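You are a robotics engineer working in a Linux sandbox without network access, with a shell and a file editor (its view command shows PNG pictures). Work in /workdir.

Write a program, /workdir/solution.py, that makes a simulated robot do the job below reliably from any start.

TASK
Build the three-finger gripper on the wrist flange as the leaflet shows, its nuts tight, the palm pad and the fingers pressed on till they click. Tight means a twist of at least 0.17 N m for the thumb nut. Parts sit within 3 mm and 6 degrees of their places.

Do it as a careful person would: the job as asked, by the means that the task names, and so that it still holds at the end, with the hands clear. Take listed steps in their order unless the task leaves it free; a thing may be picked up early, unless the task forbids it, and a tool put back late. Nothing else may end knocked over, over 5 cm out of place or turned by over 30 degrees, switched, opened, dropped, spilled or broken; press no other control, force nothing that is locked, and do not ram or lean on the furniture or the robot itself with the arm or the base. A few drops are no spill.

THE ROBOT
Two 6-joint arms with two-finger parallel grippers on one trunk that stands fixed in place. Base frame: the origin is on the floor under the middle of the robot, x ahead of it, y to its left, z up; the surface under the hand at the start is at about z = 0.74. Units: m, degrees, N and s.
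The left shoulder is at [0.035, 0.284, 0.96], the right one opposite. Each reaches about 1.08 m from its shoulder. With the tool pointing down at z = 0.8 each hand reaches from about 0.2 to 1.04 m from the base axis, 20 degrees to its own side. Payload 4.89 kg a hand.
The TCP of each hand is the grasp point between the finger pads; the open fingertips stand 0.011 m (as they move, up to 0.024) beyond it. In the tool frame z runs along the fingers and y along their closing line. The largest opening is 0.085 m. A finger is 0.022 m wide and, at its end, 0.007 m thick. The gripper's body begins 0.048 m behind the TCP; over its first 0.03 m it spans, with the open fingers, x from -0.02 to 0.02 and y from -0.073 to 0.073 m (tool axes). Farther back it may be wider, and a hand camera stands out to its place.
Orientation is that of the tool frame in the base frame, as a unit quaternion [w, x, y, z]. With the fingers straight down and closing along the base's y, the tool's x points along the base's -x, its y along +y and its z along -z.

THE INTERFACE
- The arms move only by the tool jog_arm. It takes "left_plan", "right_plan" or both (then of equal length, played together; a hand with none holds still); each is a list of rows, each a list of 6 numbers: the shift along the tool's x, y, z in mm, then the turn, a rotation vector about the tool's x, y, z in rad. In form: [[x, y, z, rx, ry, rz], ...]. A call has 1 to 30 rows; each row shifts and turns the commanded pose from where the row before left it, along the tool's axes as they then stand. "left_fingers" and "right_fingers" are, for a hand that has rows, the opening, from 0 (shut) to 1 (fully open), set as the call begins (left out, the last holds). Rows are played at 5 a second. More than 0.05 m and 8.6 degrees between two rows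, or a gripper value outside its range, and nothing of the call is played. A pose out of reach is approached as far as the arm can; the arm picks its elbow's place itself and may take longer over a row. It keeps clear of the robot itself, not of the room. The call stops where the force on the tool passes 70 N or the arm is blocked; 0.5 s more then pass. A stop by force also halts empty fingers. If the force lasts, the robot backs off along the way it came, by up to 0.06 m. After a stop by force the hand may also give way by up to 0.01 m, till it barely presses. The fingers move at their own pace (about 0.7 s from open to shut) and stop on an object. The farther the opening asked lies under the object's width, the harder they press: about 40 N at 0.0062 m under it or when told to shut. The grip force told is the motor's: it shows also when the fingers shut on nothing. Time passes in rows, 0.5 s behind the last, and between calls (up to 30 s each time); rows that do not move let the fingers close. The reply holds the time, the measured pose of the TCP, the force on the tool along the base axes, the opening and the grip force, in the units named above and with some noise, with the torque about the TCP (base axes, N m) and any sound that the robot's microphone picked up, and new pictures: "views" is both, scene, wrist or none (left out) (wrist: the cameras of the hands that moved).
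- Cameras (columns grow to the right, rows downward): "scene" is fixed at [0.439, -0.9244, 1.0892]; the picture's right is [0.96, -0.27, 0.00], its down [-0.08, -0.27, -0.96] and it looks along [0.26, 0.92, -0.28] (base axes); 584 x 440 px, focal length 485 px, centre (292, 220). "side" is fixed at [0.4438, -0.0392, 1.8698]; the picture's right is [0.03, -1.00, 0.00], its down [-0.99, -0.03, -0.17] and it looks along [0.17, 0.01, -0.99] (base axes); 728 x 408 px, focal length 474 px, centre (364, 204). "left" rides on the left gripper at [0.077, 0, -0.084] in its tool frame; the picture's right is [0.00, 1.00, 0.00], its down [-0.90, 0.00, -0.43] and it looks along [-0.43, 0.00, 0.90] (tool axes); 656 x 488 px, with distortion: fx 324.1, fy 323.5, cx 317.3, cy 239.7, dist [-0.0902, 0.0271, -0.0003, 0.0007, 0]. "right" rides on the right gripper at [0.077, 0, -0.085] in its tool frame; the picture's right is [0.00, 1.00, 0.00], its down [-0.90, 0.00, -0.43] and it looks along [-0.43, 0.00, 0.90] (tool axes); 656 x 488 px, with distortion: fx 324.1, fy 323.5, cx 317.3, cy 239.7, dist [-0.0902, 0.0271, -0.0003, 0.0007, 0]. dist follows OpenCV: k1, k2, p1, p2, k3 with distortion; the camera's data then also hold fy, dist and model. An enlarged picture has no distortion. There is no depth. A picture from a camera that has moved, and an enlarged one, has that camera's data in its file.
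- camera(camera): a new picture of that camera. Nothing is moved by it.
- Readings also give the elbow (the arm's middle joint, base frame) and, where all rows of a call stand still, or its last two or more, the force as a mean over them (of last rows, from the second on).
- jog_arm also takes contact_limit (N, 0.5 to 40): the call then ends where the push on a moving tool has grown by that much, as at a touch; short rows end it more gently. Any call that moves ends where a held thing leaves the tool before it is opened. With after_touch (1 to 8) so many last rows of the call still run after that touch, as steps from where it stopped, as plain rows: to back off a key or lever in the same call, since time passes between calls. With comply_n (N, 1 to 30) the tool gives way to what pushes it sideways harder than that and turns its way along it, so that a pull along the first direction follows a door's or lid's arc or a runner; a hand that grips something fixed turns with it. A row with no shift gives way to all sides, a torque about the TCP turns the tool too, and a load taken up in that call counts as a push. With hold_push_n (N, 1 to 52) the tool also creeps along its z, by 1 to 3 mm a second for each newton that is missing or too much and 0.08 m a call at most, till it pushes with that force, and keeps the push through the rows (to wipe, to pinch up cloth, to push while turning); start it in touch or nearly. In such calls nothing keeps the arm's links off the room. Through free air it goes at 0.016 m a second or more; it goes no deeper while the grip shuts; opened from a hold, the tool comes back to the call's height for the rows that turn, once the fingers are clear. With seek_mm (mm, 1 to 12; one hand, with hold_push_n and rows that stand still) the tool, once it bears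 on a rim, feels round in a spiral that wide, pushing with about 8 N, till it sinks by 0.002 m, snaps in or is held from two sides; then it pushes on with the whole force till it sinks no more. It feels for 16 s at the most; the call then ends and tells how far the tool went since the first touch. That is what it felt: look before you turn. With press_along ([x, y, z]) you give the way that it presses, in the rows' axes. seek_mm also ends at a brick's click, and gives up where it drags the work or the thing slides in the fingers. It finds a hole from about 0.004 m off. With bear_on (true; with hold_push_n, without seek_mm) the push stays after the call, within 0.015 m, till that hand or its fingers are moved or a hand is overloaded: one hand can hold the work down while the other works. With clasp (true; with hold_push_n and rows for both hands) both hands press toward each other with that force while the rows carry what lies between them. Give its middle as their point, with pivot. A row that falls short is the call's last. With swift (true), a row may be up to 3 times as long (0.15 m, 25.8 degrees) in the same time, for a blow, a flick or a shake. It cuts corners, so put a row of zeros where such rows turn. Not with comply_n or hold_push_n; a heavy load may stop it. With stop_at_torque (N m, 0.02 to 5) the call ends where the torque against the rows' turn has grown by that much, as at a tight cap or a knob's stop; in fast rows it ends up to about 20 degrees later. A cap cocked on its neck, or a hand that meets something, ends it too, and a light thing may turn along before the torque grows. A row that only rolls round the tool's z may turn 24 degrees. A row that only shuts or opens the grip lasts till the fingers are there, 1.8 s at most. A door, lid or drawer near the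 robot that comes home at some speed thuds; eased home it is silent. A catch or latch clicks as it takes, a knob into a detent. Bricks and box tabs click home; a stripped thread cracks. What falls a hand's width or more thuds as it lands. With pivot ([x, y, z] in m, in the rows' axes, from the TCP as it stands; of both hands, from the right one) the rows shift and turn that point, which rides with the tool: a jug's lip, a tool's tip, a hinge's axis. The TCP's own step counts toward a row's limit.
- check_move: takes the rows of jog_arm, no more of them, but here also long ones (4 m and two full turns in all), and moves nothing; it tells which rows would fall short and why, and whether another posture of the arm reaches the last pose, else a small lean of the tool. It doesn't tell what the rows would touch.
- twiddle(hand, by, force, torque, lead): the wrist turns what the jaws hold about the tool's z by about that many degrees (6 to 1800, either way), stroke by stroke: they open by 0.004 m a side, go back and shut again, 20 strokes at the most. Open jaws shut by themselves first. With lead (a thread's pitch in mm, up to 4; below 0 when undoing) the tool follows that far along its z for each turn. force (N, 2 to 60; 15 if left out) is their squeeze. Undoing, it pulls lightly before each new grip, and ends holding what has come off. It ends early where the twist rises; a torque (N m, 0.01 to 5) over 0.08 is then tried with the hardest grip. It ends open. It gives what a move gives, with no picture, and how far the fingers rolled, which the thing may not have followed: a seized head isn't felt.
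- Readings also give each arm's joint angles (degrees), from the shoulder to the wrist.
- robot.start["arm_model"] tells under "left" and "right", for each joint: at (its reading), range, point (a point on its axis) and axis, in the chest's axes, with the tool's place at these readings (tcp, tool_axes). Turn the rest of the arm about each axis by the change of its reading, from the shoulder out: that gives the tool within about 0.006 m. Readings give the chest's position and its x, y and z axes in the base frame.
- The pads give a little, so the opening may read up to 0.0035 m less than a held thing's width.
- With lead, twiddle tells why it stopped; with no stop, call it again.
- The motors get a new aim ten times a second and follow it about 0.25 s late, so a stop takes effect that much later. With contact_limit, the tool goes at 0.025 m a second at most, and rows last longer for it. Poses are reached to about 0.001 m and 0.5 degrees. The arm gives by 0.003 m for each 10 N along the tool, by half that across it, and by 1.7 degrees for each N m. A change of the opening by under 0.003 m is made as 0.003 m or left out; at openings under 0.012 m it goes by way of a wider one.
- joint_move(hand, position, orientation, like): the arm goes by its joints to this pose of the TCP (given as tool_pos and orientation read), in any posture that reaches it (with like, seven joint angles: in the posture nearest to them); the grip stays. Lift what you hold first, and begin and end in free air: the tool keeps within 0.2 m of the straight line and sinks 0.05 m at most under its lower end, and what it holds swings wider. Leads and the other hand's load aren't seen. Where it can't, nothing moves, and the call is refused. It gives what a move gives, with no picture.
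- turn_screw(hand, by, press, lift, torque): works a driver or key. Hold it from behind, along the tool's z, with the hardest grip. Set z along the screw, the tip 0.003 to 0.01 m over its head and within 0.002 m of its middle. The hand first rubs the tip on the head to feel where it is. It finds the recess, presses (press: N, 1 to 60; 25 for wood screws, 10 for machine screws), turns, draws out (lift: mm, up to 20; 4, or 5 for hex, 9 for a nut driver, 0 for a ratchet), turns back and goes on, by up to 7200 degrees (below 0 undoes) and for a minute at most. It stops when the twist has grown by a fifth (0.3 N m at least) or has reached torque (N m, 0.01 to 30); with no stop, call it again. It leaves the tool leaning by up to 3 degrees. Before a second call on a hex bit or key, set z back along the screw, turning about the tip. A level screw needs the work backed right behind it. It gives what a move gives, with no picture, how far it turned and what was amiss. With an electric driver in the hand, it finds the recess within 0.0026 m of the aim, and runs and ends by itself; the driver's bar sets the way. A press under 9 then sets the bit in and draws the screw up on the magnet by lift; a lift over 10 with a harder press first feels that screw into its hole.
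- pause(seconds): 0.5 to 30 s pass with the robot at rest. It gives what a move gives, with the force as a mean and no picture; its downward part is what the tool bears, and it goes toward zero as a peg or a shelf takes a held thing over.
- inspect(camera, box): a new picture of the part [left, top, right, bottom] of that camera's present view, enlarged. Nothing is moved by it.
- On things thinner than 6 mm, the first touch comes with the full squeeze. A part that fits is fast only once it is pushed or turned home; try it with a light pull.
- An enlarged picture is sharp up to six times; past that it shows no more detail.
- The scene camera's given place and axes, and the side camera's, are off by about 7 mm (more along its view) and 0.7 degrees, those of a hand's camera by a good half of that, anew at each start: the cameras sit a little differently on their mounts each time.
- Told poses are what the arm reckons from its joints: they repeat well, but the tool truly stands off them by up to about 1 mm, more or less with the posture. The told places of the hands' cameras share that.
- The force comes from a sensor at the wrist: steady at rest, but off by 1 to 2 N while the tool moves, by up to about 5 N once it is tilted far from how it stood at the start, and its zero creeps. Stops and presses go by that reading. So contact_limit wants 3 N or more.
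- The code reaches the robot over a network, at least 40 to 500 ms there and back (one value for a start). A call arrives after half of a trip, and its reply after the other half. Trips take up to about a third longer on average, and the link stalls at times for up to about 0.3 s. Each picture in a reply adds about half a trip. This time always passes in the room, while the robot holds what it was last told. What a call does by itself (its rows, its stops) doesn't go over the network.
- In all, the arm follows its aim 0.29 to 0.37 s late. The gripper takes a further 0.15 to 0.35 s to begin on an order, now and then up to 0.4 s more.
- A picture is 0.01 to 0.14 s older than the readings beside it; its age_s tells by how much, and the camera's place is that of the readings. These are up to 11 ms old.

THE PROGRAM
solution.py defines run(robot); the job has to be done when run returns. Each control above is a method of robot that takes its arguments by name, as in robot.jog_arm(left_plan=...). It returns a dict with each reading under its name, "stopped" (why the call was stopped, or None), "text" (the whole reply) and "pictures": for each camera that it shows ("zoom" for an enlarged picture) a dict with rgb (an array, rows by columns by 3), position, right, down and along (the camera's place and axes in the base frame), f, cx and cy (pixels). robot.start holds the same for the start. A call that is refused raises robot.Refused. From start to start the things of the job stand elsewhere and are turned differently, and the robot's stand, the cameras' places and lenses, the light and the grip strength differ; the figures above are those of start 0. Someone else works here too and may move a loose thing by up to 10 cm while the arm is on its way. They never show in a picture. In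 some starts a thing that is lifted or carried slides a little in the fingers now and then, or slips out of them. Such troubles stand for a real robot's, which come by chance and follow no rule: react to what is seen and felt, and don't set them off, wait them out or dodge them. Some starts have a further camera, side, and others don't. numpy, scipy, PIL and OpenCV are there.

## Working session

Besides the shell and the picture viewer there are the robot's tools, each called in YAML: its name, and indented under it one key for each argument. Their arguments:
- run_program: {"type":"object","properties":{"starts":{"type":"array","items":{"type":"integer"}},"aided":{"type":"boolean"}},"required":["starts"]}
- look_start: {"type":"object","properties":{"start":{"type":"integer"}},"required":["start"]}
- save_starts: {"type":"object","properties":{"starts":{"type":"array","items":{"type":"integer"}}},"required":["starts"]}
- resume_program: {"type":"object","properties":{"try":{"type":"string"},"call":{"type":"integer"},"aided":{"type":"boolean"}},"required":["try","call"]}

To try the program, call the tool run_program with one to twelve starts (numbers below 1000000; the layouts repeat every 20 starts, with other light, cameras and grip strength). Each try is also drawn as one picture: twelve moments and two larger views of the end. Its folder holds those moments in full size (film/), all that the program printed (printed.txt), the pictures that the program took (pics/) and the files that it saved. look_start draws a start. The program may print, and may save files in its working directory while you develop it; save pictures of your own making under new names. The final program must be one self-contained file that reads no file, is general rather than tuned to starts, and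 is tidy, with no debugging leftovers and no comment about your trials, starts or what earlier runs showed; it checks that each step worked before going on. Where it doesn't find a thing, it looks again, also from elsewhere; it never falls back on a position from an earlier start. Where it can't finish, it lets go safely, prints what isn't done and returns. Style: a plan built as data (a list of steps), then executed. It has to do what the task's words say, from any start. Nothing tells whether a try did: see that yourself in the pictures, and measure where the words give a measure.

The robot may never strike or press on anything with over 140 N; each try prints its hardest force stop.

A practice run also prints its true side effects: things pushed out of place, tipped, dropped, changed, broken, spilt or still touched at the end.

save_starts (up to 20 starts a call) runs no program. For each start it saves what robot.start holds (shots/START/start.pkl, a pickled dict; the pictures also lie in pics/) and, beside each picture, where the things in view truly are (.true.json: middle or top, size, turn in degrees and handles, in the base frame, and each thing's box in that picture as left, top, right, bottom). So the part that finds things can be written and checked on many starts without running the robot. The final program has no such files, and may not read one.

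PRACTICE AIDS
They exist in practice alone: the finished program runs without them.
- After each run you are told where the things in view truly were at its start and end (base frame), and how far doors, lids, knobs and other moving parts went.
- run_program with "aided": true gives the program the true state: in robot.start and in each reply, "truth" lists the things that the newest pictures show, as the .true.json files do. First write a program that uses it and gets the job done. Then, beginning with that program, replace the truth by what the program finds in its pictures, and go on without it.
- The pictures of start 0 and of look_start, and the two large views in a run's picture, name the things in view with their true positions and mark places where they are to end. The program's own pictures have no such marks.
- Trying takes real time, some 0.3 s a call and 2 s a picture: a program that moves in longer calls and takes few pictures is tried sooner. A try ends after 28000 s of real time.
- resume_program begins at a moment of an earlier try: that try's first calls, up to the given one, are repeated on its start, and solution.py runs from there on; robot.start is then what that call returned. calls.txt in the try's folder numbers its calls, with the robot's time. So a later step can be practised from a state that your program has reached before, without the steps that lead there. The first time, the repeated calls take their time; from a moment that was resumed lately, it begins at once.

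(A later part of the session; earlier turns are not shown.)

```bash
cd /workdir; ls; ls runs | tail -30; wc -l src/*.py
```

```text
dev
pics
runs
shots
solution.py
src
start0
014_start39
015_start20
016_start39
017_start20
018_start20
019_start0
020_start40
020_start41
020_start42
020_start43
020_start44
020_start45
020_start46
020_start47
020_start48
020_start49
020_start50
020_start51
022_start39
022_start45
022_start48
022_start50
022_start52
022_start53
022_start54
022_start55
022_start56
022_start57
022_start58
022_start59
  124 src/a_geometry.py
  273 src/b_shapes.py
  401 src/c_vision.py
  176 src/d_arm.py
  293 src/e_bench.py
  194 src/f_grips.py
  314 src/g_work.py
   35 src/h_plan.py
 1810 total
```

```bash
cd /workdir; for s in 53 54 56 39; do echo == $s; ls runs/022_start$s | head -40; tail -5 runs/022_start$s/log.txt; tail -3 runs/022_start$s/calls.txt; cat runs/022_start$s/printed.txt | tail; done
```

```text
== 53
calls.txt
film
film.png
log.txt
pics
printed.txt
solution.py
[40]    calibration right [0.86, 0.82, 0.59, 0.83, 0.73, 0.69, 0.8]
[40]    calibration right [0.86, 0.82, 0.78, 0.83, 0.73, 0.79, 0.81]
[40]    calibration right [0.86, 0.82, 0.77, 0.83, 0.73, 0.79, 0.81]
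[55]    calibration left [0.86, 0.85, 0.77, 0.85, 0.74, 0.81, 0.81]
[55]    calibration left [0.86, 0.85, 0.77, 0.85, 0.74, 0.81, 0.81]
53 109.6 s inspect
54 112.9 s jog_arm
55 113.3 s inspect
== 54
calls.txt
film
film.png
log.txt
pics
printed.txt
solution.py
[40]    calibration right [0.82, 0.82, 0.77, 0.79, 0.7, 0.75, 0.78]
[40]    calibration right [0.82, 0.82, 0.77, 0.79, 0.7, 0.75, 0.78]
[40]    calibration right [0.82, 0.82, 0.77, 0.79, 0.7, 0.75, 0.78]
51 87.1 s inspect
52 90.5 s jog_arm
53 90.6 s inspect
== 56
calls.txt
film
film.png
log.txt
pics
printed.txt
solution.py
[40]    calibration left [0.81, 0.79, 0.73, 0.78, 0.66, 0.72, 0.76]
[40]    calibration left [0.81, 0.8, 0.73, 0.78, 0.67, 0.72, 0.76]
[40]    calibration left [0.81, 0.8, 0.73, 0.78, 0.67, 0.72, 0.76]
53 107.5 s inspect
54 110.8 s jog_arm
55 111.2 s inspect
== 39
calls.txt
film
film.png
log.txt
pics
printed.txt
solution.py
[40]    calibration left [0.85, 0.82, 0.75, 0.81, 0.72, 0.78, 0.79]
[55]    calibration right [0.86, 0.85, 0.78, 0.83, 0.73, 0.8, 0.85]
[55]    calibration right [0.86, 0.85, 0.78, 0.83, 0.74, 0.8, 0.85]
[55]    calibration right [0.86, 0.85, 0.78, 0.84, 0.74, 0.8, 0.85]
[55]    found guide [([0.621, 0.388, 0.753], 0.64)]
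53 94.8 s inspect
54 96.6 s jog_arm
55 96.7 s inspect
```

```bash
cd /workdir; cat src/a_geometry.py src/b_shapes.py
```

```text
"""Builds the three-finger gripper on the wrist flange, in the leaflet's order.

Parts are found by fitting edge models to the hand cameras' pictures. Each one is taken with a grip that is checked
against everything round it (by way of a free spot on the bench where it first has to be turned), measured again in the
jaws just over its place, put in by feel, and checked. Shapes are written in mm; all else is in m, degrees and N.
"""
import heapq
import itertools
import math
from collections import Counter
from dataclasses import dataclass, replace
from functools import cached_property, lru_cache

import cv2
import numpy as np
from scipy.ndimage import (binary_closing, binary_dilation, binary_erosion, binary_opening, distance_transform_edt,
                           find_objects, label)
from scipy.optimize import least_squares
from scipy.spatial.transform import Rotation
from scipy.stats import siegelslopes

MM = 0.001
X, Y, Z = np.eye(3)


class Trouble(Exception):
    """A try at a step went wrong; the step may be tried again."""


class Dropped(Trouble):
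    """The held thing has left the jaws near this place."""

    def __init__(self, place):
        super().__init__("it slipped out of the jaws")
        self.place = place


class GiveUp(Exception):
    """The job cannot be finished."""


# ------------------------------------------------------------------------------------------------------- geometry

def unit(v):
    v = np.asarray(v, float)
    return v / np.maximum(np.linalg.norm(v, axis=-1, keepdims=True), 1e-12)


def length(v):
    return float(np.linalg.norm(v))


def wrap(angle, period=360):
    return (angle + period / 2) % period - period / 2


def pose(R, p):
    T = np.eye(4)
    T[:3, :3], T[:3, 3] = R, p
    return T


def frame(p=(0, 0, 0), rx=0, ry=0, rz=0):
    return pose(Rotation.from_euler("xyz", [rx, ry, rz], degrees=True).as_matrix(), p)


def twist(v):
    """The pose for a shift v[:3] and a rotation vector v[3:]."""
    return pose(cv2.Rodrigues(np.array(v[3:], float))[0], v[:3])


def untwist(T):
    return np.r_[T[:3, 3], Rotation.from_matrix(T[:3, :3]).as_rotvec()]


def inv(T):
    return pose(T[:3, :3].T, -T[:3, :3].T @ T[:3, 3])


def carry(T, points):
    return np.asarray(points, float) @ T[:3, :3].T + T[:3, 3]


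def shifted(T, by):
    return pose(T[:3, :3], T[:3, 3] + by)


def apart(A, B):
    """Distance and angle between two poses."""
    d = untwist(inv(A) @ B)
    return length(d[:3]), math.degrees(length(d[3:]))


def angle(a, b):
    return math.degrees(math.acos(max(-1.0, min(1.0, float(a @ b)))))


def bearing(v):
    return math.degrees(math.atan2(v[1], v[0]))


def swing(a, b):
    """The shortest turn that takes direction a to direction b, as a rotation vector."""
    axis = np.cross(a, b)
    return math.radians(angle(a, b)) * (unit(axis) if length(axis) > 1e-9 else unit(np.cross(a, a[[1, 2, 0]] + X)))


def turned(T, rotvec, about):
    """T turned about a point, in the base frame."""
    return twist(np.r_[about, rotvec]) @ shifted(T, -np.asarray(about))


def lattice(x, y, z, step):
    """Points this far apart that reach x, y and z to either side of the origin."""
    return np.reshape(np.meshgrid(*[np.arange(-round(r / step), round(r / step) + 1) * step for r in (x, y, z)]), (3, -1)).T


def level(T, z):
    """T set upright at height z."""
    return frame((T[0, 3], T[1, 3], z), rz=bearing(T[:3, 0]))


DOWN = frame(ry=180)


# --------------------------------------------------------------------------------------------------------- shapes

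@dataclass
class Piece:
    """Edges from a to b with the normals of their two faces; a convex solid also has its bounding planes."""
    a: np.ndarray
    b: np.ndarray
    na: np.ndarray
    nb: np.ndarray
    planes: np.ndarray = None
    hollow: bool = False

    def moved(self, T):
        R, planes = T[:3, :3], None
        if self.planes is not None:
            normals = self.planes[:, :3] @ R.T
            planes = np.c_[normals, self.planes[:, 3] + normals @ T[:3, 3]]
        return Piece(carry(T, self.a), carry(T, self.b), self.na @ R.T, self.nb @ R.T, planes)


def circle(r, z, n=32, at=(0, 0)):
    a = np.arange(n) * 2 * np.pi / n
    return np.c_[at[0] + r * np.cos(a), at[1] + r * np.sin(a), np.full(n, float(z))]


def rectangle(sx, sy, z, r=0, at=(0, 0)):
    return np.array([[at[0] + i * (sx / 2 - r) + r * math.cos(a), at[1] + j * (sy / 2 - r) + r * math.sin(a), z]
                     for k, (i, j) in enumerate([(1, 1), (-1, 1), (-1, -1), (1, -1)])
                     for a in (np.radians(90 * k + np.linspace(0, 90, 5)) if r else [0])])


def blunt_triangle(flat, corner):
    h = (2 * flat - corner) / math.sqrt(3)
    return np.concatenate([carry(frame(rz=a), [[corner, -h, 0], [corner, h, 0]]) for a in (0, 120, 240)])


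def inset(outline, by, z):
    """A convex outline drawn in on all sides, at height z."""
    xy = np.array(outline, float)[:, :2]
    n = unit(np.roll(xy, -1, 0) - xy)[:, ::-1] * [-1, 1]
    n *= np.sign(np.sum(n * (xy.mean(0) - xy)))
    m = np.roll(n, 1, 0)
    return np.c_[xy + by * (n + m) / (1 + np.sum(n * m, 1))[:, None], np.full(len(xy), float(z))]


def loft(rings):
    """The convex solid through rings of equally many points."""
    def flat(*arrays):
        return np.concatenate([a.reshape(-1, 3) for a in arrays])
    V = np.array(rings, float)
    W, middle = np.roll(V, -1, 1), flat(V).mean(0)
    sides = unit(np.cross(W[1:] - V[:-1], V[1:] - W[:-1]))
    sides *= np.sign(np.sum(sides * ((V[1:] + W[:-1]) / 2 - middle), -1))[..., None]
    caps = unit(np.cross(V, W).sum(1))[[0, -1]]
    caps *= np.sign(np.sum(caps * (V[[0, -1]].mean(1) - middle), -1))[:, None]
    faces = np.concatenate([np.broadcast_to(caps[0], V[:1].shape), sides, np.broadcast_to(caps[1], V[:1].shape)])
    normals = flat(sides, caps)
    return Piece(flat(V, V[:-1]), flat(W, V[1:]), flat(faces[:-1], sides), flat(faces[1:], np.roll(sides, 1, 1)),
                 np.c_[normals, np.max(flat(V) @ normals.T, 0)])


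def mark(ring, normal=Z):
    """A closed line on a face: a hole's rim, a label's border."""
    normals = np.tile(normal, (len(ring), 1))
    return Piece(ring, np.roll(ring, -1, 0), normals, normals)


def chamfered(z0, z1, low, high):
    return [(low, z0)] * bool(low) + [(0, z0 + low), (0, z1 - high)] + [(high, z1)] * bool(high)


def cylinder(r, z0, z1, low=0, high=0, at=(0, 0)):
    return loft([circle(r - c, z, 96 if r > 30 else 32, at) for c, z in chamfered(z0, z1, low, high)])


def block(sx, sy, z0, z1, r=0, low=0, high=0, at=(0, 0)):
    return loft([rectangle(sx - 2 * c, sy - 2 * c, z, r and r - c, at) for c, z in chamfered(z0, z1, low, high)])


def prism(outline, z0, z1, high=0):
    return loft([inset(outline, c, z) for c, z in chamfered(z0, z1, 0, high)])


def thrice(*pieces):
    return [p.moved(frame(rz=a)) for a in (0, 120, 240) for p in pieces]


class Shape:
    """Points along a thing's edges, for finding it in pictures, and its solids, for what it hides."""

    def __init__(self, pieces, step=1.0):
        a, b, na, nb = (np.concatenate([getattr(p, key) for p in pieces]) for key in ("a", "b", "na", "nb"))
        drawn = np.concatenate([np.full(len(p.a), p.planes is None) for p in pieces])
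        size = np.linalg.norm(b - a, axis=1)
        counts = np.where(size > 0.3, np.maximum(np.round(size / step), 1), 0).astype(int)
        i = np.repeat(np.arange(len(a)), counts)
        along = np.concatenate([(np.arange(n) + 0.5) / n for n in counts if n])
        self.points = (a[i] + along[:, None] * (b - a)[i]) * MM
        self.tangents, self.na, self.nb = unit(b - a)[i], na[i], nb[i]
        self.sharp = (drawn | (np.sum(na * nb, 1) < 0.87))[i]
        self.probes = self.points + (1.1 * MM * na * drawn[:, None])[i]      # a hole's inner rim lies under the face
        self.solids = [(p.planes[:, :3], p.planes[:, 3] * MM, p.a.mean(0) * MM,
                        np.linalg.norm(p.a - p.a.mean(0), axis=1).max() * MM) for p in pieces if p.planes is not None]
        self.bodies = [p.planes for p in pieces if p.planes is not None and not p.hollow]
        self.corners = a * MM
        self.middle = (self.corners.min(0) + self.corners.max(0)) / 2
        self.radius = np.linalg.norm(self.corners - self.middle, axis=1).max()

    def hides(self, points, eye, grow=-0.05 * MM):
        """Which of the points the solids hide from the eye."""
        hidden, sight = np.zeros(len(points), bool), eye - points
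        towards = unit(sight)
        for normals, offsets, centre, radius in self.solids:
            rel = centre - points
            near = np.sum(rel * rel, 1) - np.sum(rel * towards, 1) ** 2 < (radius + abs(grow)) ** 2
            k = np.flatnonzero(near & ~hidden)
            if len(k):
                rate = sight[k] @ normals.T
                cross = (offsets + grow - points[k] @ normals.T) / np.where(abs(rate) < 1e-12, 1e-12, rate)
                hidden[k] = np.where(rate < 0, cross, 0).max(1) < np.where(rate >= 0, cross, 1).min(1)
        return hidden

    def depth(self, points):
        """How deep the points lie in the thing; below zero outside."""
        return np.max([(planes[:, 3] * MM - points @ planes[:, :3].T).min(1) for planes in self.bodies], 0)

    def seen(self, eye, about=math.inf):
        """The indices of the edge points that show from the eye, creases and outlines, thinned to about so many."""
        sight = eye - self.points
        a, b = np.sum(sight * self.na, 1) > 0, np.sum(sight * self.nb, 1) > 0
        k = np.flatnonzero(np.where(self.sharp, a | b, a != b))
        k = k[np.arange(0, len(k), max(1, 0.8 * self.sharp.sum() / about)).astype(int)]
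        return k[~self.hides(self.probes[k], eye)]

    @lru_cache(maxsize=None)
    def cloud(self, spacing=2.5 * MM):
        """Points that stand for the thing in checks for room."""
        points = [self.points]
        for normals, offsets, centre, radius in self.solids:
            cell = max(2 * spacing, radius / 16)
            grid = centre + np.reshape(np.meshgrid(*[np.arange(-radius, radius, cell)] * 3), (3, -1)).T
            heights = grid @ normals.T - offsets
            face, height = heights.argmax(1), heights.max(1)
            points.append((grid - height[:, None] * normals[face])[(height <= 0) & (height > -cell)])
        points = np.concatenate(points)
        return points[np.unique(np.round(points / spacing), axis=0, return_index=True)[1]]


def cam_slot(half, z):
    """The outline of one of the cam disc's spiral slots."""
    a = np.radians(np.linspace(-36.5, 22.3, 12))
    line = (26 + 9.1 * a)[:, None] * np.c_[np.cos(a), np.sin(a)]
    t = unit(np.gradient(line, axis=0))
    n = t[:, ::-1] * [1, -1]
    arc = np.radians(np.arange(30, 180, 30))[:, None]
    ends = [line[k] + s * (half + 0.15) * (np.cos(arc) * n[k] + np.sin(arc) * t[k]) for k, s in ((-1, 1), (0, -1))]
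    outline = np.concatenate([line + half * n, ends[0], (line - half * n)[::-1], ends[1]])
    return np.c_[outline, np.full(len(outline), z)]


def finger_pieces():
    side_on = [prism([(-9.85, 13.5), (9.85, 13.5), (13, 45.9), (-1, 44.6)], -8.85, 8.85),
               prism([(-1, 44.6), (13, 45.9), (-2.85, 79.55), (-9.95, 77.75)], -8.85, 8.85),
               prism([(-2.9, 50.8), (-9.85, 76.7), (-12.75, 75.9), (-5.8, 50)], -7.7, 7.7)]
    return [block(19.7, 22, 0, 13.5, 2)] + [p.moved(frame(rx=90)) for p in side_on]


STUD_CIRCLE = 48
SHAPES = {
    "flange": Shape([block(155.3, 155.3, 0, 7.9, 8), cylinder(60.85, 7.9, 19.7),
                     replace(block(56.6, 38, 19.7, 27.6, 3, at=(12, 0)), hollow=True),
                     mark(rectangle(50.4, 32.4, 27.6, at=(12, 0))), mark(rectangle(11.1, 80.2, 7.9, at=(-70.1, 0)))]
                    + [cylinder(5.9, 7.9, 12.5, at=(i * 64, j * 64)) for i in (1, -1) for j in (1, -1)]
                    + thrice(cylinder(3.85, 19.7, 87.7, 0, 0.95, (-STUD_CIRCLE, 0))), 1.5),
    "servo": Shape([block(46, 28, 0, 28, 2.5, 0.4, 0.4, (12, 0)), cylinder(7, 28, 34, 0, 0.8),
                    prism(blunt_triangle(4.5, 6.25), 34, 43, 1), mark(rectangle(18, 22, 28, at=(22, 0)))]),
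    "sleeve": Shape([cylinder(9, 0, 28.1, 0.4, 0.4), mark(circle(5.3, 28.1)), mark(circle(4.4, 27.35)),
                     mark(circle(5.3, 0), -Z)]),
    "guide": Shape([cylinder(61, 0, 5), mark(circle(7.9, 5))]
                   + thrice(cylinder(9.4, 5, 24, at=(-STUD_CIRCLE, 0)), mark(circle(4.5, 24, at=(-STUD_CIRCLE, 0))),
                            block(21, 21, 5, 11.6, at=(47.5, 0)),
                            *[block(21, 5.5, 5, 24.3, 0, 0, 1.4, (47.5, s * 13.25)) for s in (1, -1)]), 1.5),
    "cam": Shape([cylinder(35.1, 0, 6.1), cylinder(10.95, 6.1, 17.2), mark(inset(blunt_triangle(4.75, 6.5), 0, 17.2))]
                 + thrice(mark(cam_slot(4.3, 6.1)), mark(cam_slot(3.4, 5.1)))),
    "slider": Shape([block(38, 20, 0, 12, 2, 0.7, 0.5, (-3, 0)), block(14, 16, 12, 19.7, 0, 0, 0.8),
                     prism([(-4.5, -3.45), (4.5, -5.45), (4.5, 5.45), (-4.5, 3.45)], 19.7, 32.1, 1.2),
                     cylinder(3, -5, 0, 1, 0, (-15, 0))]),
    "cover": Shape([cylinder(61, 0, 5.3), cylinder(10, 5.3, 20.6, 0, 1.2)]
                   + thrice(mark(circle(4.65, 5.3, at=(-STUD_CIRCLE, 0))), mark(rectangle(25.35, 17.9, 5.3, at=(40.65, 0)))),
                   1.5),
    "nut": Shape([cylinder(11.6, 6.7, 17.9), cylinder(7.7, 0, 6.7), mark(circle(4.65, 17.9)), mark(circle(4.65, 0), -Z)]),
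    "pad": Shape([cylinder(15.5, 0, 8), cylinder(15.5, 8, 14.8, 0, 1.45), mark(circle(10.8, 0), -Z)]),
    "finger": Shape(finger_pieces()),
    "rack": Shape([block(112, 182, 0, 9, 5)] + [mark(circle(4.1, 9, 16, (-38, y))) for y in (-58, 0, 58)]
                  + [cylinder(2.6, 9, 21, at=(33, y)) for y in (-58, 0, 58)], 2),
    "leaflet": Shape([prism([(0, 0), (240, 0), (146, 262)], -210, 210).moved(frame(rx=90)),
                      mark(rectangle(200, 404, 0, at=(108, 0))).moved(frame(ry=-60.9))], 4),
}


def fingertip(gap):
    """How far the fingertips stand beyond the TCP at this opening."""
    return math.sqrt(0.0575 ** 2 - (gap / 2 - 0.0057) ** 2) - 0.033


@lru_cache(maxsize=None)
def hand_boxes(gap_mm):
    """The robot's hand as boxes (middle, half size) in the tool frame: first the jaws, then the rest."""
    g, tip = gap_mm / 2, fingertip(gap_mm * MM) / MM
    jaw = [(-11, 11, g, g + 7.5, tip - 38, tip), (-11, 11, g + 7, g + 14.5, tip - 38, tip - 5),
           (-14, 14, g, g + 24, tip - 50, tip - 27), (-14, 14, g, g + 32, tip - 62, tip - 40),
           (-20, 20, min(g, 9), g + 16, -50, tip - 38), (-14, 14, 12, max(g + 34, 64), -95, tip - 58)]
    spans = jaw + [(a, b, -d, -c, e, f) for a, b, c, d, e, f in jaw]
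    spans += [(-21, 21, -43, 43, -100, -48), (-39, 39, -43, 43, -160, -78), (30, 100, -17, 17, -125, -80)]
    spans = np.reshape(spans, (-1, 3, 2)) * MM
    return spans.mean(2), (spans[..., 1] - spans[..., 0]) / 2


@lru_cache(maxsize=None)
def jaws_shape(gap_mm):
    middles, halves = (a[:12] / MM for a in hand_boxes(gap_mm))
    return Shape([block(2 * h[0], 2 * h[1], c[2] - h[2], c[2] + h[2], at=c[:2]) for c, h in zip(middles, halves)], 20)


@dataclass(eq=False)
class Thing:
    """A thing in the room and its pose."""
    kind: str
    T: np.ndarray
    score: float = 0.0      # how well pictures bear it out, from 0 to 1
    shown: int = 0          # on how many edge points that rests

    @property
    def merit(self):
        """What decides between rival poses: one that explains more edges is the better."""
        return (self.score - 0.4) * math.sqrt(self.shown)

    @property
    def shape(self):
        return SHAPES[self.kind]

    @property
    def middle(self):
        return carry(self.T, self.shape.middle)

    def cloud(self):
        return carry(self.T, self.shape.cloud())


def resting(kind, rx=0, ry=0):
    """A pose in which the thing lies on a level top, with its middle over the origin."""
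    shape, T = SHAPES[kind], frame(rx=rx, ry=ry)
    return shifted(T, -np.r_[carry(T, shape.middle)[:2], carry(T, shape.corners)[:, 2].min()])


BENCH = 0.74
PERIOD = {"sleeve": 0, "nut": 0, "pad": 0, "guide": 120, "cam": 120, "cover": 120}     # turns that change nothing
RESTS = {kind: [resting(kind, *turn) for turn in turns] for kind, turns in {
    "flange": [(0,)], "rack": [(0,)], "guide": [(0,)], "cam": [(0,)], "cover": [(0,)],
    "servo": [(0,), (90,), (-90,), (0, 90), (0, -90)],
    "sleeve": [(0,), (90,)], "nut": [(0,), (180,), (90,)], "pad": [(0,), (180,), (90,)],
    "slider": [(34.6,), (-34.6,), (0, 9.4), (90,), (-90,), (0, 90), (0, -90)],
    "finger": [(91.8,), (-91.8,), (0,), (0, 86.1), (0, -87.8)]}.items()}
USUAL_RESTS = {"slider": 5, "finger": 2}        # how many of these occur without a fall


def leanings(kind):
    """Poses like the rests, at all leans."""
    if PERIOD.get(kind) == 0:
        return [resting(kind, rx) for rx in range(0, 181, 15)]
    return [resting(kind, rx, ry) for ry in range(-90, 91, 18)
            for rx in np.linspace(0, 360, round(20 * math.cos(math.radians(ry))) or 1, endpoint=False)]
```

```bash
cd /workdir; cat src/c_vision.py
```

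```text
# --------------------------------------------------------------------------------------------------------- vision

def camera_pose(picture):
    return pose(Rotation.from_matrix(np.c_[picture["right"], picture["down"], picture["along"]]).as_matrix(),
                picture["position"])


def direction_field(image):
    """For each pixel, the direction across its edge as (cos, sin) of the doubled angle; short where there is none."""
    gx, gy = (cv2.Sobel(image, cv2.CV_32F, *d, scale=1 / 8) for d in ((1, 0), (0, 1)))
    xx, yy, xy = ((a * b).sum(2) for a, b in ((gx, gx), (gy, gy), (gx, gy)))
    return np.dstack([xx - yy, 2 * xy]) / (xx + yy + 0.25 ** 2)[..., None]


def doubled(normals):
    return np.c_[normals[:, 0] ** 2 - normals[:, 1] ** 2, 2 * normals[:, 0] * normals[:, 1]]


def sample(image, uv):
    uv = uv.astype(np.float32)
    return cv2.remap(image, uv[..., 0], uv[..., 1], cv2.INTER_LINEAR, borderMode=cv2.BORDER_REPLICATE)


class View:
    """An enlarged picture from a hand's camera."""

    def __init__(self, picture, arm):
        self.arm, self.tool, self.jaws = arm, arm.T, jaws_shape(round(arm.gap / MM))
        self.rgb, self.f, self.centre = picture["rgb"], picture["f"], np.array([picture["cx"], picture["cy"]]) - 0.5
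        self.image = cv2.GaussianBlur(np.sqrt(self.rgb.astype(np.float32) + 4), (0, 0), 0.8)
        self.size = np.array(self.rgb.shape[1::-1])
        self.novel = np.ones(self.rgb.shape[:2], np.float32)        # 0 where the edges of known things run
        self.softened = {}

    @property
    def T(self):
        return self.tool @ self.arm.camera

    @cached_property
    def field(self):
        return direction_field(self.image)

    def soft_field(self, blur):
        """The directions of the edges that no known thing explains, blurred by so many pixels."""
        blur = max(round(2 * blur) / 2, 0.5)
        if blur not in self.softened:
            self.softened[blur] = cv2.GaussianBlur(self.field * self.novel[..., None], (0, 0), blur)
        return self.softened[blur]

    def discount(self, known):
        """Leaves the edges of the known things out of the search for others."""
        self.novel[:], self.softened = 1, {}
        for thing in known:
            if self.covers(thing.cloud()).any():
                radius = round(1.2 * MM / self.pixel_size(thing.middle))
                for u, v in self.pixels(self.edges_of([thing], [t for t in known if t is not thing], math.inf)[0]):
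                    cv2.circle(self.novel, (round(u), round(v)), radius, 0, -1)

    @cached_property
    def raw_tints(self):
        r, g, b = np.moveaxis(2 * np.log(self.image), 2, 0)
        return np.dstack([r - g, g - b, (r + g + b) / 3])

    @cached_property
    def tints(self):
        """Redness, yellowness and lightness of each pixel, against the bench's grey."""
        tints = self.raw_tints - np.r_[self.arm.grey, 0].astype(np.float32)
        grey = (abs(tints[..., :2]).max(2) < 0.08) & (tints[..., 2] > math.log(45))
        tints[..., 2] -= np.median(tints[grey, 2]) if grey.any() else math.log(120)
        return tints

    def coloured(self, kind):
        return COLOURS[kind](*np.moveaxis(self.tints, 2, 0)).astype(np.float32)

    def pixels(self, points):
        local = carry(inv(self.T), points)
        return self.centre + self.f * local[..., :2] / np.maximum(local[..., 2:], MM)

    def covers(self, points, margin=4):
        uv = self.pixels(points)
        return ((uv > margin) & (uv < self.size - 1 - margin)).all(-1)

    def on_level(self, uv, z):
        """Where the rays through these pixels meet a level plane."""
        rays = np.c_[(uv - self.centre) / self.f, np.ones(len(uv))] @ self.T[:3, :3].T
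        return self.T[:3, 3] + rays * (z - self.T[2, 3]) / np.minimum(rays[:, 2:], -0.3)

    def pixel_size(self, point):
        return carry(inv(self.T), point)[2] / self.f

    def hidden(self, points, things):
        """Which of the points lie outside the picture, or behind the jaws or one of the things."""
        eye = self.T[:3, 3]
        hidden = ~self.covers(points)
        for shape, T, grow in [(self.jaws, self.tool, 0.7 * MM)] + [(t.shape, t.T, 0.1 * MM) for t in things]:
            rel = carry(T, shape.middle) - points
            k = np.flatnonzero(~hidden & (np.linalg.norm(np.cross(rel, unit(eye - points)), axis=1) < shape.radius + MM))
            if len(k):
                hidden[k] = shape.hides(carry(inv(T), points[k]), carry(inv(T), eye), grow)
        return hidden

    def edges_of(self, things, others=(), most=600):
        """The things' edge points that should show here, their tangents, and what share of the edges that is."""
        points, tangents, total = [], [], 0
        for thing in things:
            k = thing.shape.seen(carry(inv(thing.T), self.T[:3, 3]), most)
            p = carry(thing.T, thing.shape.points[k])
            show = ~self.hidden(p, [t for t in [*things, *others] if t is not thing])
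            points.append(p[show])
            tangents.append(thing.shape.tangents[k[show]] @ thing.T[:3, :3].T)
            total += len(k)
        return np.concatenate(points), np.concatenate(tangents), sum(map(len, points)) / max(total, 1)

    def across(self, points, tangents):
        """The points' pixels and the directions across their edges."""
        uv = self.pixels(points)
        return uv, unit(self.pixels(points + 1e-4 * tangents) - uv)[:, ::-1] * [-1, 1]

    def match(self, points, tangents, blur):
        """For each edge point: pixels to the picture's edge, how sure that is, and pixels gained for a shift of it."""
        uv, normals = self.across(points, tangents)
        steps = np.arange(-int(3 * blur) - 4, int(3 * blur) + 5)
        lines = uv[:, None] + steps[:, None] * normals[:, None]
        profile = sum(sample(self.image, lines + side * normals[:, None, ::-1] * [1, -1]) for side in (-2, 0, 2)) / 3
        slope = np.linalg.norm(profile[:, 2:] - profile[:, :-2], axis=2) / 2
        before, at, after = slope[:, :-2], slope[:, 1:-1], slope[:, 2:]
        peak = (at > before) & (at >= after) & (at > 0.05)
        offset = steps[2:-2] + peak * (before - after) / 2 / np.minimum(before - 2 * at + after, -1e-6)
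        weight = peak * at ** 2 / (at ** 2 + 0.15 ** 2) * np.exp(-0.5 * (offset / blur) ** 2)
        depth = carry(inv(self.T), points)[:, 2:]
        gain = np.c_[self.f * normals, -np.sum(normals * (uv - self.centre), 1)] / depth @ self.T[:3, :3].T
        return (weight * offset).sum(1) / (weight.sum(1) + 1e-9), weight.max(1), gain


def fit(views, things, spread, reach, others=(), axes=None, most=600):
    """Moves the things as one till their edges lie on the pictures'. Returns the move and a score from 0 to 1.

    spread tells how far they are likely to be off along (mm) and about (degrees) the axes; reach is the search width.
    """
    middle = things[0].middle
    axes = pose(np.eye(3) if axes is None else axes[:3, :3], middle)
    prior = np.diag((np.array(spread) * np.repeat([MM, math.radians(1)], 3)) ** -2.0)
    others = [t for t in others if t not in things]
    views = [v for v in views if v.covers(middle, -things[0].shape.radius / v.pixel_size(middle))]
    move, score = np.eye(4), 0.0
    for widths in (reach * np.array([1, 1, 0.7, 0.5, 0.35]), reach * np.array([0.25, 0.17, 0.1, 0.05, 0, 0])):
        moved = [Thing(t.kind, move @ t.T) for t in things]
        edges = [(v, *v.edges_of(moved, others, most)[:2]) for v in views]
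        edges = [(v, carry(inv(move), p), t @ move[:3, :3]) for v, p, t in edges if len(p) > 12]
        if not edges:
            return np.eye(4), 0.0
        for width in widths:
            H, b, sure = prior.copy(), -prior @ untwist(inv(axes) @ move @ axes), []
            for view, points, tangents in edges:
                size = view.pixel_size(middle)
                blur, points = max(width / size, 1, 0.15 * MM / size), carry(move, points)
                offset, weight, gain = view.match(points, tangents @ move[:3, :3].T, blur)
                J = np.c_[gain @ axes[:3, :3], np.cross(points - middle, gain) @ axes[:3, :3]]
                sure.append(weight)
                weight = weight / (weight + 0.3) / blur ** 2 * min(0.3, 60 / len(points))
                H, b = H + J.T @ (J * weight[:, None]), b + J.T @ (weight * offset)
            move, score = axes @ twist(np.linalg.solve(H, b)) @ inv(axes) @ move, np.concatenate(sure).mean()
    return move, score


def refitted(views, thing, spread, reach, others=(), axes=None, most=600):
    move, score = fit(views, [thing], spread, reach, others, axes, most)
    return Thing(thing.kind, move @ thing.T, score)


def slid(views, thing, shifts, blur):
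    """The thing moved by that one of the shifts at which its edges run most like the views' edges, with its score."""
    scores = -1e-3 * np.linalg.norm(shifts, axis=1)
    for view in views:
        points, tangents, _ = view.edges_of([thing], (), 200)
        if len(points) > 20:
            uv, normals = view.across(points, tangents)
            gains = (view.pixels(points + MM * np.eye(3)[:, None]) - uv).reshape(3, -1) / MM
            field = sample(view.soft_field(blur / view.pixel_size(thing.middle)), uv + (shifts @ gains).reshape(-1, *uv.shape))
            scores += field.reshape(len(shifts), -1) @ doubled(normals).ravel().astype(np.float32) / len(points) ** 0.6
    return Thing(thing.kind, shifted(thing.T, shifts[scores.argmax()]), scores.max())


def calibrate(arm, views, flange):
    """Finds the camera's true place on the hand from views of the flange; returns the flange as this arm sees it."""
    disc = frame((0, 0, 20 * MM))
    for span, reach in ((0.03, 5 * MM), (0.012, 3 * MM), (0, 1.5 * MM)):
        fits = [(v, refitted([v], slid([v], flange, lattice(span, span, 0, 1.5 * MM), 2 * MM), (10, 10, 10, 2, 2, 2), reach,
                             most=1500)) for v in views]
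        best = max((seen.score for _, seen in fits), default=0)
        print("   calibration", arm.side, [round(float(t.score), 2) for _, t in fits])  # dev
        fits = [(v.tool, inv(v.T) @ seen.T) for v, seen in fits if seen.score > 0.75 * best]
        if best < 0.35 or len(fits) < 4 and not span:
            raise Trouble("the flange does not show well enough to calibrate the camera")

        def errors(x):
            camera, T = arm.camera @ twist(x[:6]), flange.T @ twist(x[6:])
            off = [untwist(inv(T @ disc) @ tool @ camera @ seen @ disc) / [4e-4, 4e-4, 4e-4, 3e-3, 3e-3, 2e-3]
                   for tool, seen in fits]
            return np.r_[np.ravel(off), x[:6] / 0.01, T[2, :2] / 2e-3, (T[2, 3] - BENCH) / 1e-3]
        x = least_squares(errors, np.zeros(12), loss="soft_l1", x_scale=1e-3).x
        arm.camera, flange = arm.camera @ twist(x[:6]), Thing("flange", flange.T @ twist(x[6:]), best)
    return flange


COLOURS = {
    "flange": lambda red, yellow, light: light > 0.15,
    "cover": lambda red, yellow, light: light > 0.1,
    "finger": lambda red, yellow, light: (light > 0.2) & (abs(red) < 0.3) & (abs(yellow) < 0.3),
    "sleeve": lambda red, yellow, light: (abs(red) < 0.3) & (abs(yellow) < 0.3),
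    "servo": lambda red, yellow, light: light < -0.25,
    "pad": lambda red, yellow, light: light < -0.2,
    "guide": lambda red, yellow, light: (red < -0.2) & (yellow < -0.2),
    "slider": lambda red, yellow, light: (red > 0.45) & (yellow < 0.45),
    "cam": lambda red, yellow, light: yellow > 0.55,
    "nut": lambda red, yellow, light: yellow > 0.55,
    "rack": lambda red, yellow, light: (red > 0.1) & (yellow > 0.15),
}


def turns_of(kind, rest, step):
    period = PERIOD.get(kind, 360) if abs(rest[2, 2]) > 0.99 else 360
    return np.arange(0, period or 1, step)


@lru_cache(maxsize=None)
def stencils(kind, which):
    """A resting thing's edges from above at each turn, as kernels; with their height and the size of their cells."""
    shape, rest = SHAPES[kind], RESTS[kind][which]
    k = shape.seen(carry(inv(rest), 2 * Z))
    points, tangents = carry(rest, shape.points[k]), shape.tangents[k] @ rest[:3, :3].T
    heights = points[:, 2]
    height = max(heights, key=lambda z: np.sum(abs(heights - z) < 3 * MM) + z)
    keep = (abs(heights - height) < 12 * MM) & (abs(tangents[:, 2]) < 0.8)
    cell = max(1.2 * MM, shape.radius / 22)
    n, kernels = int(shape.radius / cell) + 1, []
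    for turn in turns_of(kind, rest, 7.5):
        R, kernel = frame(rz=turn)[:3, :3], np.zeros((2 * n + 1, 2 * n + 1, 2), np.float32)
        i, j = np.round(points[keep] @ R[:2].T / cell).astype(int).T + n
        np.add.at(kernel, (j, i), -doubled(unit(tangents[keep] @ R[:2].T)) / keep.sum())
        kernels.append(kernel)
    return height, cell, kernels


def hits_in(view, kind, which, floor):
    """The places on a level where this view has the outline and colour of such a thing, as rows of x, y, z, score."""
    height, cell, kernels = stencils(kind, which)
    corners = view.on_level(view.size * np.array([[0, 0], [0, 1], [1, 0], [1, 1]]), floor + height)
    x, y = (np.arange(corners[:, i].min(), corners[:, i].max(), cell) for i in (0, 1))
    grid = np.dstack([*np.meshgrid(x, y), np.full((len(y), len(x)), floor + height)])
    uv, inside, n = view.pixels(grid), view.covers(grid), len(kernels[0]) // 2
    soft = cv2.GaussianBlur(view.image, (0, 0), 0.5 * cell / view.pixel_size(grid[inside].mean(0)))
    field = direction_field(sample(soft, uv)) * (inside * sample(view.novel, uv))[..., None]
    coloured = cv2.blur(sample(view.coloured(kind), uv) * inside, (n, n))
    busy = cv2.blur(np.linalg.norm(field, axis=2), (2 * n, 2 * n))
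    score = np.zeros(inside.shape, np.float32)
    for rows, columns in find_objects(label((coloured > 0.12) & (busy > 0.03) & inside)[0]):
        box = tuple(slice(max(s.start - n, 0), s.stop + n) for s in (rows, columns))
        for kernel in kernels:
            match = sum(cv2.filter2D(field[box][..., c], -1, kernel[..., c], borderType=cv2.BORDER_CONSTANT) for c in (0, 1))
            score[box] = np.maximum(score[box], match * np.minimum(coloured[box] / 0.3, 1))
    peaks = (score == cv2.dilate(score, np.ones((n + 1, n + 1)))) & (score > 0.15) & inside
    return np.c_[grid[peaks] - height * Z, score[peaks]]


def likely_places(views, kind, known, rests, floors):
    """Places where such a thing may lie, each with a view that shows it; first those that the views agree on best."""
    radius, hits, places = SHAPES[kind].radius, {}, []
    for view in views:
        view.discount(known)
        rows = np.concatenate([hits_in(view, kind, which, floor) for which in rests for floor in floors])
        hits[view] = rows[~view.hidden(rows[:, :3] + 14 * MM * Z, known)]
    for view, rows in hits.items():
        for *place, score in rows:
            place = np.array(place)
            scores = [np.max(h[:, 3] * np.exp(-np.sum((h[:, :3] - place) ** 2, 1) / (8 * MM) ** 2), initial=0)
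                      for v, h in hits.items() if v is view or v.covers(place, radius / v.pixel_size(place))]
            places.append((score + np.mean(scores), place, view))
    picked = []
    for _, place, view in sorted(places, key=lambda p: -p[0]):
        near = [v for p, v in picked if length(v.pixels(place) - v.pixels(p)) * v.pixel_size(p) < radius / 2]
        if len(picked) < 40 and view not in near and len(near) < 2:
            picked.append((place, view))
    return picked


def likely_poses(view, kind, place, rests, count):
    """The ways of lying near this place, in one of these rests at any turn, that best explain the view."""
    radius = SHAPES[kind].radius
    cell = max(1.1 * MM, radius / 32)
    shifts = lattice(0.55 * radius, 0.55 * radius, 0, cell)
    found = [slid([view], Thing(kind, frame(place, rz=turn) @ rest), shifts, cell)
             for rest in rests for turn in turns_of(kind, rest, 7.5)]
    picked = []
    for thing in sorted(found, key=lambda t: -t.score):
        if len(picked) < count and all(apart(thing.T, t.T)[1] > 20 for t in picked):
            picked.append(thing)
    return picked


def likely_slips(view, held, pinch):
    """For each swing between the jaws, the held thing slid to where it best explains the view."""
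    R = view.tool[:3, :3]
    shifts = (lattice(9 * MM, 0, 9 * MM, MM) + 4 * MM * Z) @ R.T
    return [slid([view], Thing(held.kind, turned(held.T, math.radians(turn) * R[:, 1], pinch)), shifts, 0.6 * MM)
            for turn in (0, -4, 4, -8, 8, -13, 13, -18, 18, -24, 24, -31, 31, -39, 39)]


def judged(view, thing, others):
    """The thing with the share of its edges that the view bears out as its score; and the share that should show."""
    points, tangents, share = view.edges_of([thing], others, 400)
    if len(points) < 15:
        return Thing(thing.kind, thing.T), 0.0
    offset, weight, _ = view.match(points, tangents, max(1.2, 0.4 * MM / view.pixel_size(thing.middle)))
    uv, normals = view.across(points, tangents)
    alike = np.sum(unit(sample(view.field, (uv + offset[:, None] * normals)[None])[0]) * doubled(normals), 1)
    return Thing(thing.kind, thing.T, np.mean(weight * np.clip(1.4 * alike, 0, 1)), len(points)), share


def rated(views, thing, others):
    """The thing with a score for its edges and its colour in those of the views that show enough of it."""
    found, cloud, others = [], thing.cloud(), [t for t in others if t is not thing]
    for view in views:
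        if view.covers(cloud).any():
            seen, share = judged(view, thing, others)
            shown = cloud[~view.hidden(cloud, others)]
            if share > 0.3 and len(shown):
                found.append((seen.score, sample(view.coloured(thing.kind), view.pixels(shown)[None]).mean(), seen.shown))
    if not found:
        return Thing(thing.kind, thing.T)
    counts = np.array(found)[:, 2]
    edges, colour, _ = np.average(found, 0, counts)
    return Thing(thing.kind, thing.T, edges * min(1, 0.4 + 1.2 * colour), counts.sum())


def examined(view, thing, spread, others, axes=None, reach=3 * MM, most=600):
    """The thing as it fits one view best, with its score."""
    return judged(view, refitted([view], thing, spread, reach, others, axes, most), [t for t in others if t is not thing])[0]


def laid_flat(thing):
    """The thing moved into the nearest pose in which it rests on the bare bench."""
    round_ = PERIOD.get(thing.kind) == 0
    up = thing.T[2, :3]
    rest = max(RESTS[thing.kind], key=lambda r: -abs(r[2, 2] - up[2]) if round_ else r[2, :3] @ up)
    if round_ and abs(rest[2, 2]) < 0.9:
        rest = rest @ frame(rz=bearing(rest[2, :3]) - bearing(up))
    T = turned(thing.T, swing(thing.T[:3, :3] @ rest[2, :3], Z), thing.middle)
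    return Thing(thing.kind, shifted(T, (BENCH + rest[2, 3] - T[2, 3]) * Z), thing.score)


def identified(views, view, kind, place, rests, count, known):
    """The thing near this place that the views bear out best, from so many first guesses in the one view."""
    guesses = [examined(view, t, (4, 4, 3, 7, 7, 6), known, most=300) for t in likely_poses(view, kind, place, rests, count)]
    found = []
    for thing in sorted(guesses, key=lambda t: -t.merit)[:count // 2]:
        along = np.arange(-24, 25, 1.5)[:, None] * MM * unit(thing.middle - view.T[:3, 3])
        deeper = slid([v for v in views if v is not view], thing, along, 1.5 * MM)
        for guess in [thing] + [deeper] * (length(deeper.middle - thing.middle) > 5 * MM):
            for reach in (5 * MM, 2 * MM):
                guess = refitted(views, guess, (4, 4, 4, 5, 5, 6), reach, known, most=300)
            if guess.cloud()[:, 2].min() > BENCH - 12 * MM and not any(overlap(guess, t) for t in known):
                found.append(rated(views, guess, known))
    return max((t for t in found if t.shown), key=lambda t: t.merit, default=Thing(kind, frame(place) @ rests[0]))


def find(views, kind, count, known, fallen=False, height=0.0):
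    """What may be things of this kind, apart from the known ones, where count are expected; the surest first.

    A fallen thing is looked for at any lean, and up to this height over the bench.
    """
    rests = range(len(RESTS[kind]) if fallen else USUAL_RESTS.get(kind, 1))
    places, found = likely_places(views, kind, known, rests, BENCH + np.arange(0, height + MM, 0.014)), []
    rounds = [([RESTS[kind][which] for which in rests], 8 if fallen else 4, 3 * count + 5, 0.6),
              (leanings(kind), 14, count + 3, 0.76)]
    for poses, guesses, tries, sure in rounds[:1 + fallen]:
        if sum(t.score > sure for t in distinct(found)) < count:
            unsettled = ((place, view) for place, view in places
                         if not any(t.score > sure and length((t.middle - place)[:2]) < t.shape.radius / 2 for t in found))
            for place, view in itertools.islice(unsettled, tries):
                found.append(identified(views, view, kind, place, poses, guesses, known))
    return distinct(found)


def distinct(things):
    """The things, the surest first, without those that overlap a better one."""
    picked = []
    for thing in sorted((t for t in things if t.score > 0.3), key=lambda t: -t.merit):
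        if not any(overlap(thing, t) for t in picked):
            picked.append(thing)
    return sorted(picked, key=lambda t: -t.score)


def overlap(a, b):
    """Whether two things would have to fill the same room."""
    if length(a.middle - b.middle) > a.shape.radius + b.shape.radius:
        return False
    inside = b.shape.depth(carry(inv(b.T), a.cloud()))
    return np.mean(inside > 2 * MM) > 0.05 or np.mean(inside > -1.5 * MM) > 0.5
```

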